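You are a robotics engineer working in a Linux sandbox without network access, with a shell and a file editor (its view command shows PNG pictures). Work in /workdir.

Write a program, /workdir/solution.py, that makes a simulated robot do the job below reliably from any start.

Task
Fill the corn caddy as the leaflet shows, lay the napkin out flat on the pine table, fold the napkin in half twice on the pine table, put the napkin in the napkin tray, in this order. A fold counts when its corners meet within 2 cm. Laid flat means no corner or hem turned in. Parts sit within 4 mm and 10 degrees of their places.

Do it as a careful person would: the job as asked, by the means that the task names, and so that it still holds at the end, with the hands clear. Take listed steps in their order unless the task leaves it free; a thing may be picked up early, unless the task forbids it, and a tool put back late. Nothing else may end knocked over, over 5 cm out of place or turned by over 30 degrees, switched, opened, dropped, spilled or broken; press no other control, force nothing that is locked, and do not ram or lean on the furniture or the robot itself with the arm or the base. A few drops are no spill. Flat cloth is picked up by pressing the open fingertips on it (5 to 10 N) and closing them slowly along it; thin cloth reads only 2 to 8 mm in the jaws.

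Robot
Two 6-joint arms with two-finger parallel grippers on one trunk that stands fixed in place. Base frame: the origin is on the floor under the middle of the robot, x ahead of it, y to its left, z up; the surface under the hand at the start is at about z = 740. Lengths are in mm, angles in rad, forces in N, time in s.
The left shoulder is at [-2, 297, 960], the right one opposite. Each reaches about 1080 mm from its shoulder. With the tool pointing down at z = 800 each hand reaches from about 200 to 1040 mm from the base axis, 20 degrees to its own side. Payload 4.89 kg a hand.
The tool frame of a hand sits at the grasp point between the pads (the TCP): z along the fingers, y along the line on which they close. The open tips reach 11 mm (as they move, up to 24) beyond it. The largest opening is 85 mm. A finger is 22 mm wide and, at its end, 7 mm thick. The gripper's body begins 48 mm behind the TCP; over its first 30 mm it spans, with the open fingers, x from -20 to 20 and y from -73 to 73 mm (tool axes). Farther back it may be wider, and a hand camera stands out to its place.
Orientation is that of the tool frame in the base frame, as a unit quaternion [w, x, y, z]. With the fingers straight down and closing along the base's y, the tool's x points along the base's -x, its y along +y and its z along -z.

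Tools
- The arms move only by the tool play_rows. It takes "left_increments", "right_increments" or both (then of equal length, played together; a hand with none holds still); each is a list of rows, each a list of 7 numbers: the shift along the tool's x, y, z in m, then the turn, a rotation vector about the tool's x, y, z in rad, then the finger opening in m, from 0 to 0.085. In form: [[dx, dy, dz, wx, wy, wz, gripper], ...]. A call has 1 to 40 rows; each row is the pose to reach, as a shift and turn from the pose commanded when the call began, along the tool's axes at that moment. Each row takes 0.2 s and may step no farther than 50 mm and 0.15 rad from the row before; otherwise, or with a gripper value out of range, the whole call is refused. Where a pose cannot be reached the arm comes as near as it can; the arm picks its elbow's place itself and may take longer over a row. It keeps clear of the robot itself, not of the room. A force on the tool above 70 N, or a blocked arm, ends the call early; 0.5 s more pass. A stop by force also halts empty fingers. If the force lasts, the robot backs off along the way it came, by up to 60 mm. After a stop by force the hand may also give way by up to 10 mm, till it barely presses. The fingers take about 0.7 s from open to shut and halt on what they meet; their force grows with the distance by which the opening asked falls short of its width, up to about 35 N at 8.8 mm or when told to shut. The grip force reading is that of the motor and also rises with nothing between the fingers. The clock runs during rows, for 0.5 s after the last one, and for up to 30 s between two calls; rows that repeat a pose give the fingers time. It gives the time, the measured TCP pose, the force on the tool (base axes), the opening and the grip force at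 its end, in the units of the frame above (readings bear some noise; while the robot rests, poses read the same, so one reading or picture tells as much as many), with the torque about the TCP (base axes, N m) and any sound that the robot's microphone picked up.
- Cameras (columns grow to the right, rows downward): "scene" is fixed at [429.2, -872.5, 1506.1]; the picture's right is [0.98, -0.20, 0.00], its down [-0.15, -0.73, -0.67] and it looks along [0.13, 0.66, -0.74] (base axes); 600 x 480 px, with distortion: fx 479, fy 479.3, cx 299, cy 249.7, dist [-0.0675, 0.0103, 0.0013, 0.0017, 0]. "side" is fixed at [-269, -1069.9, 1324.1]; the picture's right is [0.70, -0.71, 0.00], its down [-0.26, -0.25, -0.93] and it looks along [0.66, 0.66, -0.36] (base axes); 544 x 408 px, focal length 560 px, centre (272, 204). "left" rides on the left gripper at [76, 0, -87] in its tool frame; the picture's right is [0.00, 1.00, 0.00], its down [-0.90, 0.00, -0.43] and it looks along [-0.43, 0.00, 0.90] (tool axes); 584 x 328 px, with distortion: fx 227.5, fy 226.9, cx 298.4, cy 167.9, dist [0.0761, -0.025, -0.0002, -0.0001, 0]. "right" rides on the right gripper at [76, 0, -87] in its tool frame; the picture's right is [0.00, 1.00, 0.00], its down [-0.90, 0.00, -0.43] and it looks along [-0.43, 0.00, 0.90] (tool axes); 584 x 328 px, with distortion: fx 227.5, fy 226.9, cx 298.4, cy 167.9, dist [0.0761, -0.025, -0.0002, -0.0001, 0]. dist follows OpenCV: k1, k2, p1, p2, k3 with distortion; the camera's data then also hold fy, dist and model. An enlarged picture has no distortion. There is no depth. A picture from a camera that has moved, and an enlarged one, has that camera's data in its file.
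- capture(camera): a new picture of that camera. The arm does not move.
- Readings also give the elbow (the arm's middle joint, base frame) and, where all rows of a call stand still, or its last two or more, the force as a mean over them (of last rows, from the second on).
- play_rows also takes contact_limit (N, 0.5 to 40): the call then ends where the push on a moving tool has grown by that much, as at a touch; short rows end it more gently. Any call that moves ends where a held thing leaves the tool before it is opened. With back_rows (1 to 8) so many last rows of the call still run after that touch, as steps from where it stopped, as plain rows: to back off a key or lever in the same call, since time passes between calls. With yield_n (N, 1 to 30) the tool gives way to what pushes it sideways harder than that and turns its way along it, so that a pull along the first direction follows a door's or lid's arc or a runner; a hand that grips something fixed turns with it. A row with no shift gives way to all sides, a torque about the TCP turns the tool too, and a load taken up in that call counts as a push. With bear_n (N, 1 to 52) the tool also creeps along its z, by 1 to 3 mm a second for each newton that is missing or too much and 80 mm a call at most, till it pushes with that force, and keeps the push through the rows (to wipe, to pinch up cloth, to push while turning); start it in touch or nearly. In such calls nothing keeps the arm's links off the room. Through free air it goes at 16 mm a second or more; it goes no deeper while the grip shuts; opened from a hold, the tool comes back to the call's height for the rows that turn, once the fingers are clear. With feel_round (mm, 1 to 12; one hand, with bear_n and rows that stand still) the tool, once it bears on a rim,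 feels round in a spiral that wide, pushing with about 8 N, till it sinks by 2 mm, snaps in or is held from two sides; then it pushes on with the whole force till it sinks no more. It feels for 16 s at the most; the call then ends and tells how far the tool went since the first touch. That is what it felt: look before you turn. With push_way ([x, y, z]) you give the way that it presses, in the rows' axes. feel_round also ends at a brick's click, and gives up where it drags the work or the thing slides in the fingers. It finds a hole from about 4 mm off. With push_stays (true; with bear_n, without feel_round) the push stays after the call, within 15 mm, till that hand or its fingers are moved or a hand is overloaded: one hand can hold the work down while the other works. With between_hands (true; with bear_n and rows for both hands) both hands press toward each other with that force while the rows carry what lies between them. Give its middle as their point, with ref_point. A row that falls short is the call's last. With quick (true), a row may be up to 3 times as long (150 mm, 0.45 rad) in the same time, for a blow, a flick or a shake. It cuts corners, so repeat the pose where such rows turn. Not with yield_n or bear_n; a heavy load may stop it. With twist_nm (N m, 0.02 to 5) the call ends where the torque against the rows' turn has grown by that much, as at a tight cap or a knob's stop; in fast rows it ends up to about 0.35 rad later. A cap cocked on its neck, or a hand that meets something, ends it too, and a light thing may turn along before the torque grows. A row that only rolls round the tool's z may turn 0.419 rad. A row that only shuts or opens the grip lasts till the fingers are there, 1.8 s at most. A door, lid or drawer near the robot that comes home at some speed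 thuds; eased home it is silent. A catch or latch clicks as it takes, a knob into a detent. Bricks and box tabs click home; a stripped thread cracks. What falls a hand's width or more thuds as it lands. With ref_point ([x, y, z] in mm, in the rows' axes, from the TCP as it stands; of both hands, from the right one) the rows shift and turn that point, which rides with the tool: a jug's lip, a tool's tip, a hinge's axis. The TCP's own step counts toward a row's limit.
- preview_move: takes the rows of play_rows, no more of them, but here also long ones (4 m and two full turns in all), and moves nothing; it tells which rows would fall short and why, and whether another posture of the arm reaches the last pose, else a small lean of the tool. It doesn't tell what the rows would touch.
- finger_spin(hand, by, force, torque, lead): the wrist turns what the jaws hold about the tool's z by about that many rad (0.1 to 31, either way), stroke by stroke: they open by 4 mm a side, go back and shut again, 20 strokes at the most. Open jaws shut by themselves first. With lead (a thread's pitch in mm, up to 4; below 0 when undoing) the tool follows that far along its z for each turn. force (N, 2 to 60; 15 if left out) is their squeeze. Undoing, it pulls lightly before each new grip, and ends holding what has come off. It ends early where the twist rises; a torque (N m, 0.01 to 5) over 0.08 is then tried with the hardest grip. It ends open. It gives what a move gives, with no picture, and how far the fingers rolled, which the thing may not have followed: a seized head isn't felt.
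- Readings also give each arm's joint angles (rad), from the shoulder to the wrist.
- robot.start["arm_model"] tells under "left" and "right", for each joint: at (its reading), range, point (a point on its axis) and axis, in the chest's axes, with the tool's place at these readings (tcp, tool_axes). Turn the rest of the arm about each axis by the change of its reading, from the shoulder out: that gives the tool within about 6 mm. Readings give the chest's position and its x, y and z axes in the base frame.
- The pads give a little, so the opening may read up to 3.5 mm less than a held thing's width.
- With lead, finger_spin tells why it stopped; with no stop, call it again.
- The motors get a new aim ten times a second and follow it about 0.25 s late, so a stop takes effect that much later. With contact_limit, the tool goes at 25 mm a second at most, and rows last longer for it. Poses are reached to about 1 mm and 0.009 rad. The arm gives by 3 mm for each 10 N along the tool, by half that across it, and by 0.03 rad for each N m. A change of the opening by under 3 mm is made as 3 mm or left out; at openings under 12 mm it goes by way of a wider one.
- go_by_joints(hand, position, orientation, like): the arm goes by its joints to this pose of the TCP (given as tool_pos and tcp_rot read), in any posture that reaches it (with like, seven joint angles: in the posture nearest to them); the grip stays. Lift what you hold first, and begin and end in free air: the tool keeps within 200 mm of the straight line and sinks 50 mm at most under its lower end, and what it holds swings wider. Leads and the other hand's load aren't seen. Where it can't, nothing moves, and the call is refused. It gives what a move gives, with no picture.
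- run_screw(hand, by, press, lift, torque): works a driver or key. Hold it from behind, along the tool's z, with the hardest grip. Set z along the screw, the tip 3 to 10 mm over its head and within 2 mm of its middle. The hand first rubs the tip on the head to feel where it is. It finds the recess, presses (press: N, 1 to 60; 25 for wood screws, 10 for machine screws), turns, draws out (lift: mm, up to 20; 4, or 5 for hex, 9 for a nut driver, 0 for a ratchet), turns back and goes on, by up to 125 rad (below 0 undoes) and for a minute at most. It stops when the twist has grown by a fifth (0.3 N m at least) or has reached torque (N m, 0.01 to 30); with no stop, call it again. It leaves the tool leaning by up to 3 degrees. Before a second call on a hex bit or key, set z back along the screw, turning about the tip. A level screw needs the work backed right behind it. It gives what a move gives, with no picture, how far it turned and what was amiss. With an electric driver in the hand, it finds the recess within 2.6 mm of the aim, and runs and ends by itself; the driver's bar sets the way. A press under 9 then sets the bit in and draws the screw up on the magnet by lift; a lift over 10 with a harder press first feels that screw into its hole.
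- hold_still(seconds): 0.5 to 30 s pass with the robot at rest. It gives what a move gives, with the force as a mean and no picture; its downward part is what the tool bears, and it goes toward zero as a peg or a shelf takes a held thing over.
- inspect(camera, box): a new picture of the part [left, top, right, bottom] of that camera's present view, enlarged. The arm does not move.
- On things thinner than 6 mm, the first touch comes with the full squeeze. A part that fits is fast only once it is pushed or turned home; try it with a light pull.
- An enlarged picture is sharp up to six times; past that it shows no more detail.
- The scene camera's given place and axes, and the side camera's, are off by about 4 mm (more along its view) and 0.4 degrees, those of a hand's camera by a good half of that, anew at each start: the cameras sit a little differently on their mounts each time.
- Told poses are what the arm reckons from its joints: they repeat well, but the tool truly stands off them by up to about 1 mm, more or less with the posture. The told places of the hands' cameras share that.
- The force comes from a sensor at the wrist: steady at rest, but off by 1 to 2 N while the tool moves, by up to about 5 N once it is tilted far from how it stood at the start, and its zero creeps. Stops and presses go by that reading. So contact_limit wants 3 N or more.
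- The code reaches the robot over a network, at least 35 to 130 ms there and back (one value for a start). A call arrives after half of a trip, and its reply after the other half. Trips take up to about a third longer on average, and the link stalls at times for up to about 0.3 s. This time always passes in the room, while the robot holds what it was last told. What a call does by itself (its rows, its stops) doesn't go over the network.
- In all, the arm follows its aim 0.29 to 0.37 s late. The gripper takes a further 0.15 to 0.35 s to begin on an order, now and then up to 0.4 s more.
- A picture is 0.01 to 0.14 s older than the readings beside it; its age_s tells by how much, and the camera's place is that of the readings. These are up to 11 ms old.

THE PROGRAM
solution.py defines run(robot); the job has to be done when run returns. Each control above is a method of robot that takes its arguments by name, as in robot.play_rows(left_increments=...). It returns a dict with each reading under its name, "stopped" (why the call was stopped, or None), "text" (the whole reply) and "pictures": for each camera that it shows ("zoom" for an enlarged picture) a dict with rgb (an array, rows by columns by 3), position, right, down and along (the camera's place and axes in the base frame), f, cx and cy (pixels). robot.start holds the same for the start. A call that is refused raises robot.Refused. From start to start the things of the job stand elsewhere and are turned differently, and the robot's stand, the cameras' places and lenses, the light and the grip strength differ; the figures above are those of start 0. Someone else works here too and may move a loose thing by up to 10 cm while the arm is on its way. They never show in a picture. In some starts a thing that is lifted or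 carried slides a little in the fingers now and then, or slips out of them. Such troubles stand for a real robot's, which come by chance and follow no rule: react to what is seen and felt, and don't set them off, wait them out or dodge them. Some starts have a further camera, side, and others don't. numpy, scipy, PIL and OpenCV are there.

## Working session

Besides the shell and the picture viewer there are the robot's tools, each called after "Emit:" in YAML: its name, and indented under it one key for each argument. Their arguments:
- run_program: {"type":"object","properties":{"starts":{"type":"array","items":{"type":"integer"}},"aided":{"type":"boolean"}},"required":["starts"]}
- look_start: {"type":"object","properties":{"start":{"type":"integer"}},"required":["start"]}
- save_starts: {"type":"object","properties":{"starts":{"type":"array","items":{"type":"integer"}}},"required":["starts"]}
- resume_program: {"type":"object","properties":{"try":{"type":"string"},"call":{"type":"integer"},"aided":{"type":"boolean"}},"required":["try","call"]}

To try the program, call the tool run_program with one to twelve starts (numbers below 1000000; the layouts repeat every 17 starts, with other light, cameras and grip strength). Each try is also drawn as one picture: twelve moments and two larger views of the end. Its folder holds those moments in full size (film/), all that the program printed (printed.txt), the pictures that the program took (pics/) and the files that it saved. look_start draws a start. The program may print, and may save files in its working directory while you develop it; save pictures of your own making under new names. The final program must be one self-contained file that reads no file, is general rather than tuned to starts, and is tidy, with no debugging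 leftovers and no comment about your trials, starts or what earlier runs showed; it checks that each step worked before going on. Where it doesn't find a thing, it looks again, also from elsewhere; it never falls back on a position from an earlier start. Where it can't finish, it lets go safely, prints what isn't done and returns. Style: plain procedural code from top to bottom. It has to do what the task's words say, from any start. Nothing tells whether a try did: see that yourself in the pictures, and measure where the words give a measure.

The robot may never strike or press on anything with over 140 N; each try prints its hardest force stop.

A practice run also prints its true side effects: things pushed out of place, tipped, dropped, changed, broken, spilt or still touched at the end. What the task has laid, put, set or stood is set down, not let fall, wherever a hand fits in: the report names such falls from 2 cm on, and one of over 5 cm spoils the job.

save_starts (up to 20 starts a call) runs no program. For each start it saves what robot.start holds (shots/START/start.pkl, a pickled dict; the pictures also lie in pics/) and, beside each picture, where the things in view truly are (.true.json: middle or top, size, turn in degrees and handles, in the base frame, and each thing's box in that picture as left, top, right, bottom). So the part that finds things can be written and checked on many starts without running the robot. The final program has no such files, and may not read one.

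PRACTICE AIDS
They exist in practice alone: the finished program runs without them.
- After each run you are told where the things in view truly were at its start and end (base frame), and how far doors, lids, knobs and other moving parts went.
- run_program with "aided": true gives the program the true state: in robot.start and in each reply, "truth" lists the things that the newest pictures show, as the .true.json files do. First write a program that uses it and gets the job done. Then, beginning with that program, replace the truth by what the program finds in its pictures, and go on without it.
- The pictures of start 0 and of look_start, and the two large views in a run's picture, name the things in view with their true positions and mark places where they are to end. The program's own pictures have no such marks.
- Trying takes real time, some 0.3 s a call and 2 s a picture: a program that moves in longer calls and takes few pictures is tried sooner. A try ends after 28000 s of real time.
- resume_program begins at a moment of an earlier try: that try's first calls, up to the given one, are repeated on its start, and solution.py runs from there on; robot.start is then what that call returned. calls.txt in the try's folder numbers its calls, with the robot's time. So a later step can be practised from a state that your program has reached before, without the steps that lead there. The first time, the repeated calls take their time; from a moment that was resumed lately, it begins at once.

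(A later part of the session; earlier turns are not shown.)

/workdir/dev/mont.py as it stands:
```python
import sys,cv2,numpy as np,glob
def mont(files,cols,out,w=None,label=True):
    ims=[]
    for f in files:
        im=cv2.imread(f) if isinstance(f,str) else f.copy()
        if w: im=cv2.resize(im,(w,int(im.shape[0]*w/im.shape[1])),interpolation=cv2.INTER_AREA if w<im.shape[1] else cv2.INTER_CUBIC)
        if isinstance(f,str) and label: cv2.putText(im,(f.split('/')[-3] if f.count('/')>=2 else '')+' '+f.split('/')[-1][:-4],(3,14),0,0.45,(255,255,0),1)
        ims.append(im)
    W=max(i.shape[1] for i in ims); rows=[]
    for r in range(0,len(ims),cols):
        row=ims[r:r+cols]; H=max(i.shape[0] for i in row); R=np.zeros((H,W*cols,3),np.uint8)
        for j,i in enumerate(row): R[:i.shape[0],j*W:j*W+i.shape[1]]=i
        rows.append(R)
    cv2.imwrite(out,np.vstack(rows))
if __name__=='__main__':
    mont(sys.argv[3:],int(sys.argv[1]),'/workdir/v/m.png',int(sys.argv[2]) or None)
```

```bash
cd /workdir; f=""; for s in 130 135; do t=$([ $s = 130 ] && echo 1118 || echo 737); n=$(awk -v t=$t '$2>t{print $1; exit}' runs/063_start$s/calls.txt); echo $s first call after tray $n; L=$(ls runs/063_start$s/pics/*.png | tail -24); f="$f $(echo "$L" | awk 'NR%2==0')"; done; timeout 25 python3 dev/mont.py 6 260 $f; ls -la v/m.png
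```

```text
130 first call after tray 635
135 first call after tray 461
-rw-r--r-- 1 agent agent 1411875 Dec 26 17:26 v/m.png
```

```bash
cd /workdir; f=$(ls runs/063_start130/pics/*.png | awk -F/ '{n=$NF+0; if(n>=636 && n<=684) print}'); echo $f | tr ' ' '\n' | xargs -n1 basename | tr '\n' ' '; timeout 25 python3 dev/mont.py 6 260 $f; sed -n '656,680p' runs/063_start130/calls.txt | tr '\n' ';'
```

```text
639_zoom.png 647_zoom.png 657_zoom.png 663_zoom.png 670_zoom.png 679_zoom.png 681_left.png 683_zoom.png 656 1139.0 s inspect;657 1141.1 s play_rows;658 1141.2 s inspect;659 1141.4 s preview_move;660 1141.5 s preview_move;661 1143.6 s play_rows;662 1144.5 s play_rows;663 1147.4 s play_rows;664 1149.5 s play_rows;665 1151.0 s play_rows;666 1151.1 s preview_move;667 1152.2 s play_rows;668 1152.3 s capture;669 1152.5 s inspect;670 1153.7 s play_rows;671 1153.7 s inspect;672 1154.9 s play_rows;673 1156.6 s play_rows;674 1158.2 s play_rows;675 1158.3 s inspect;676 1160.6 s play_rows;677 1160.7 s preview_move;678 1160.8 s preview_move;679 1162.5 s play_rows;680 1162.7 s inspect;
```

View /workdir/v/m.png

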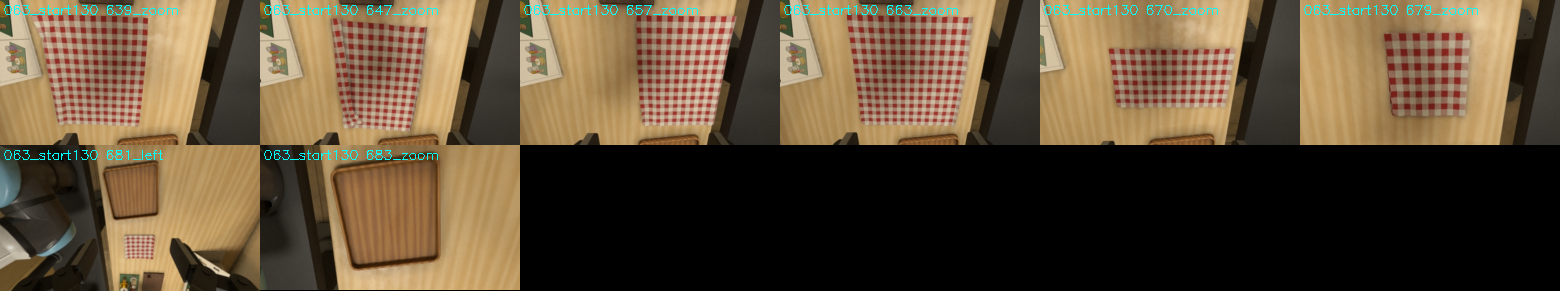

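```bash
cd /workdir; f=$(ls runs/063_start130/pics/*.png | awk -F/ '{n=$NF+0; if(n>=690) print}' | head -24); timeout 25 python3 dev/mont.py 6 260 $f
```

```text
(no output)
```

View /workdir/v/m.png

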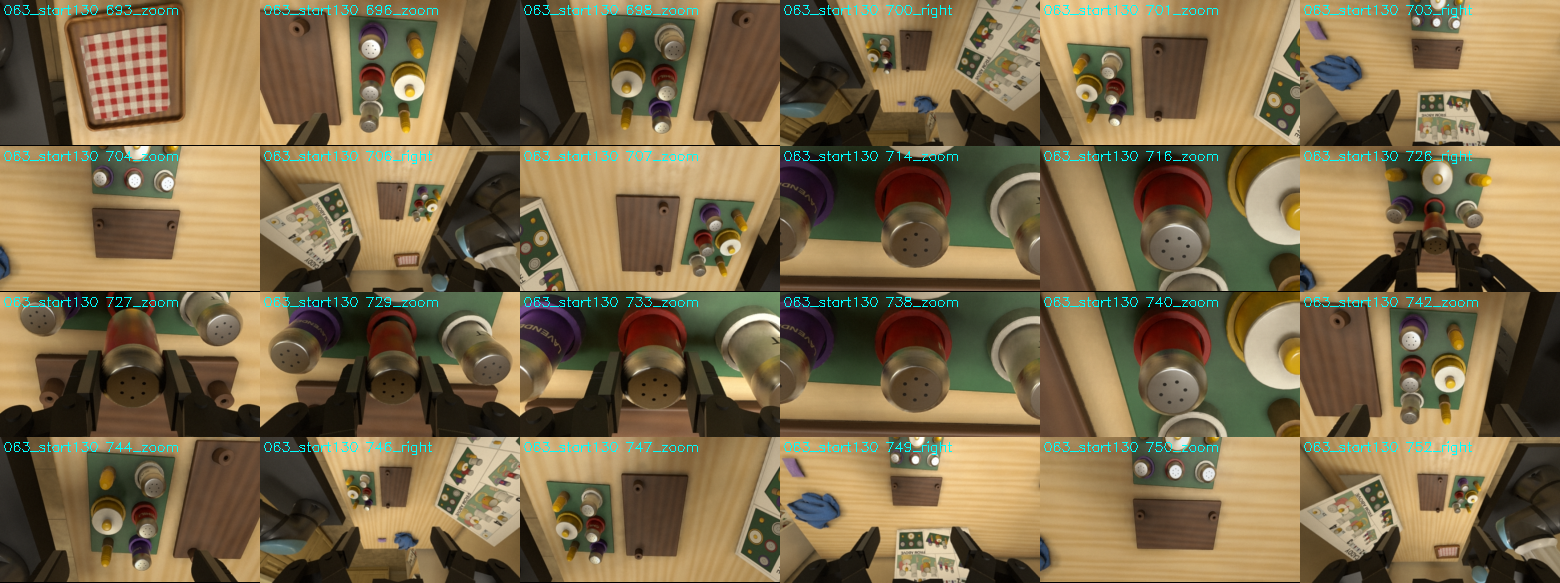

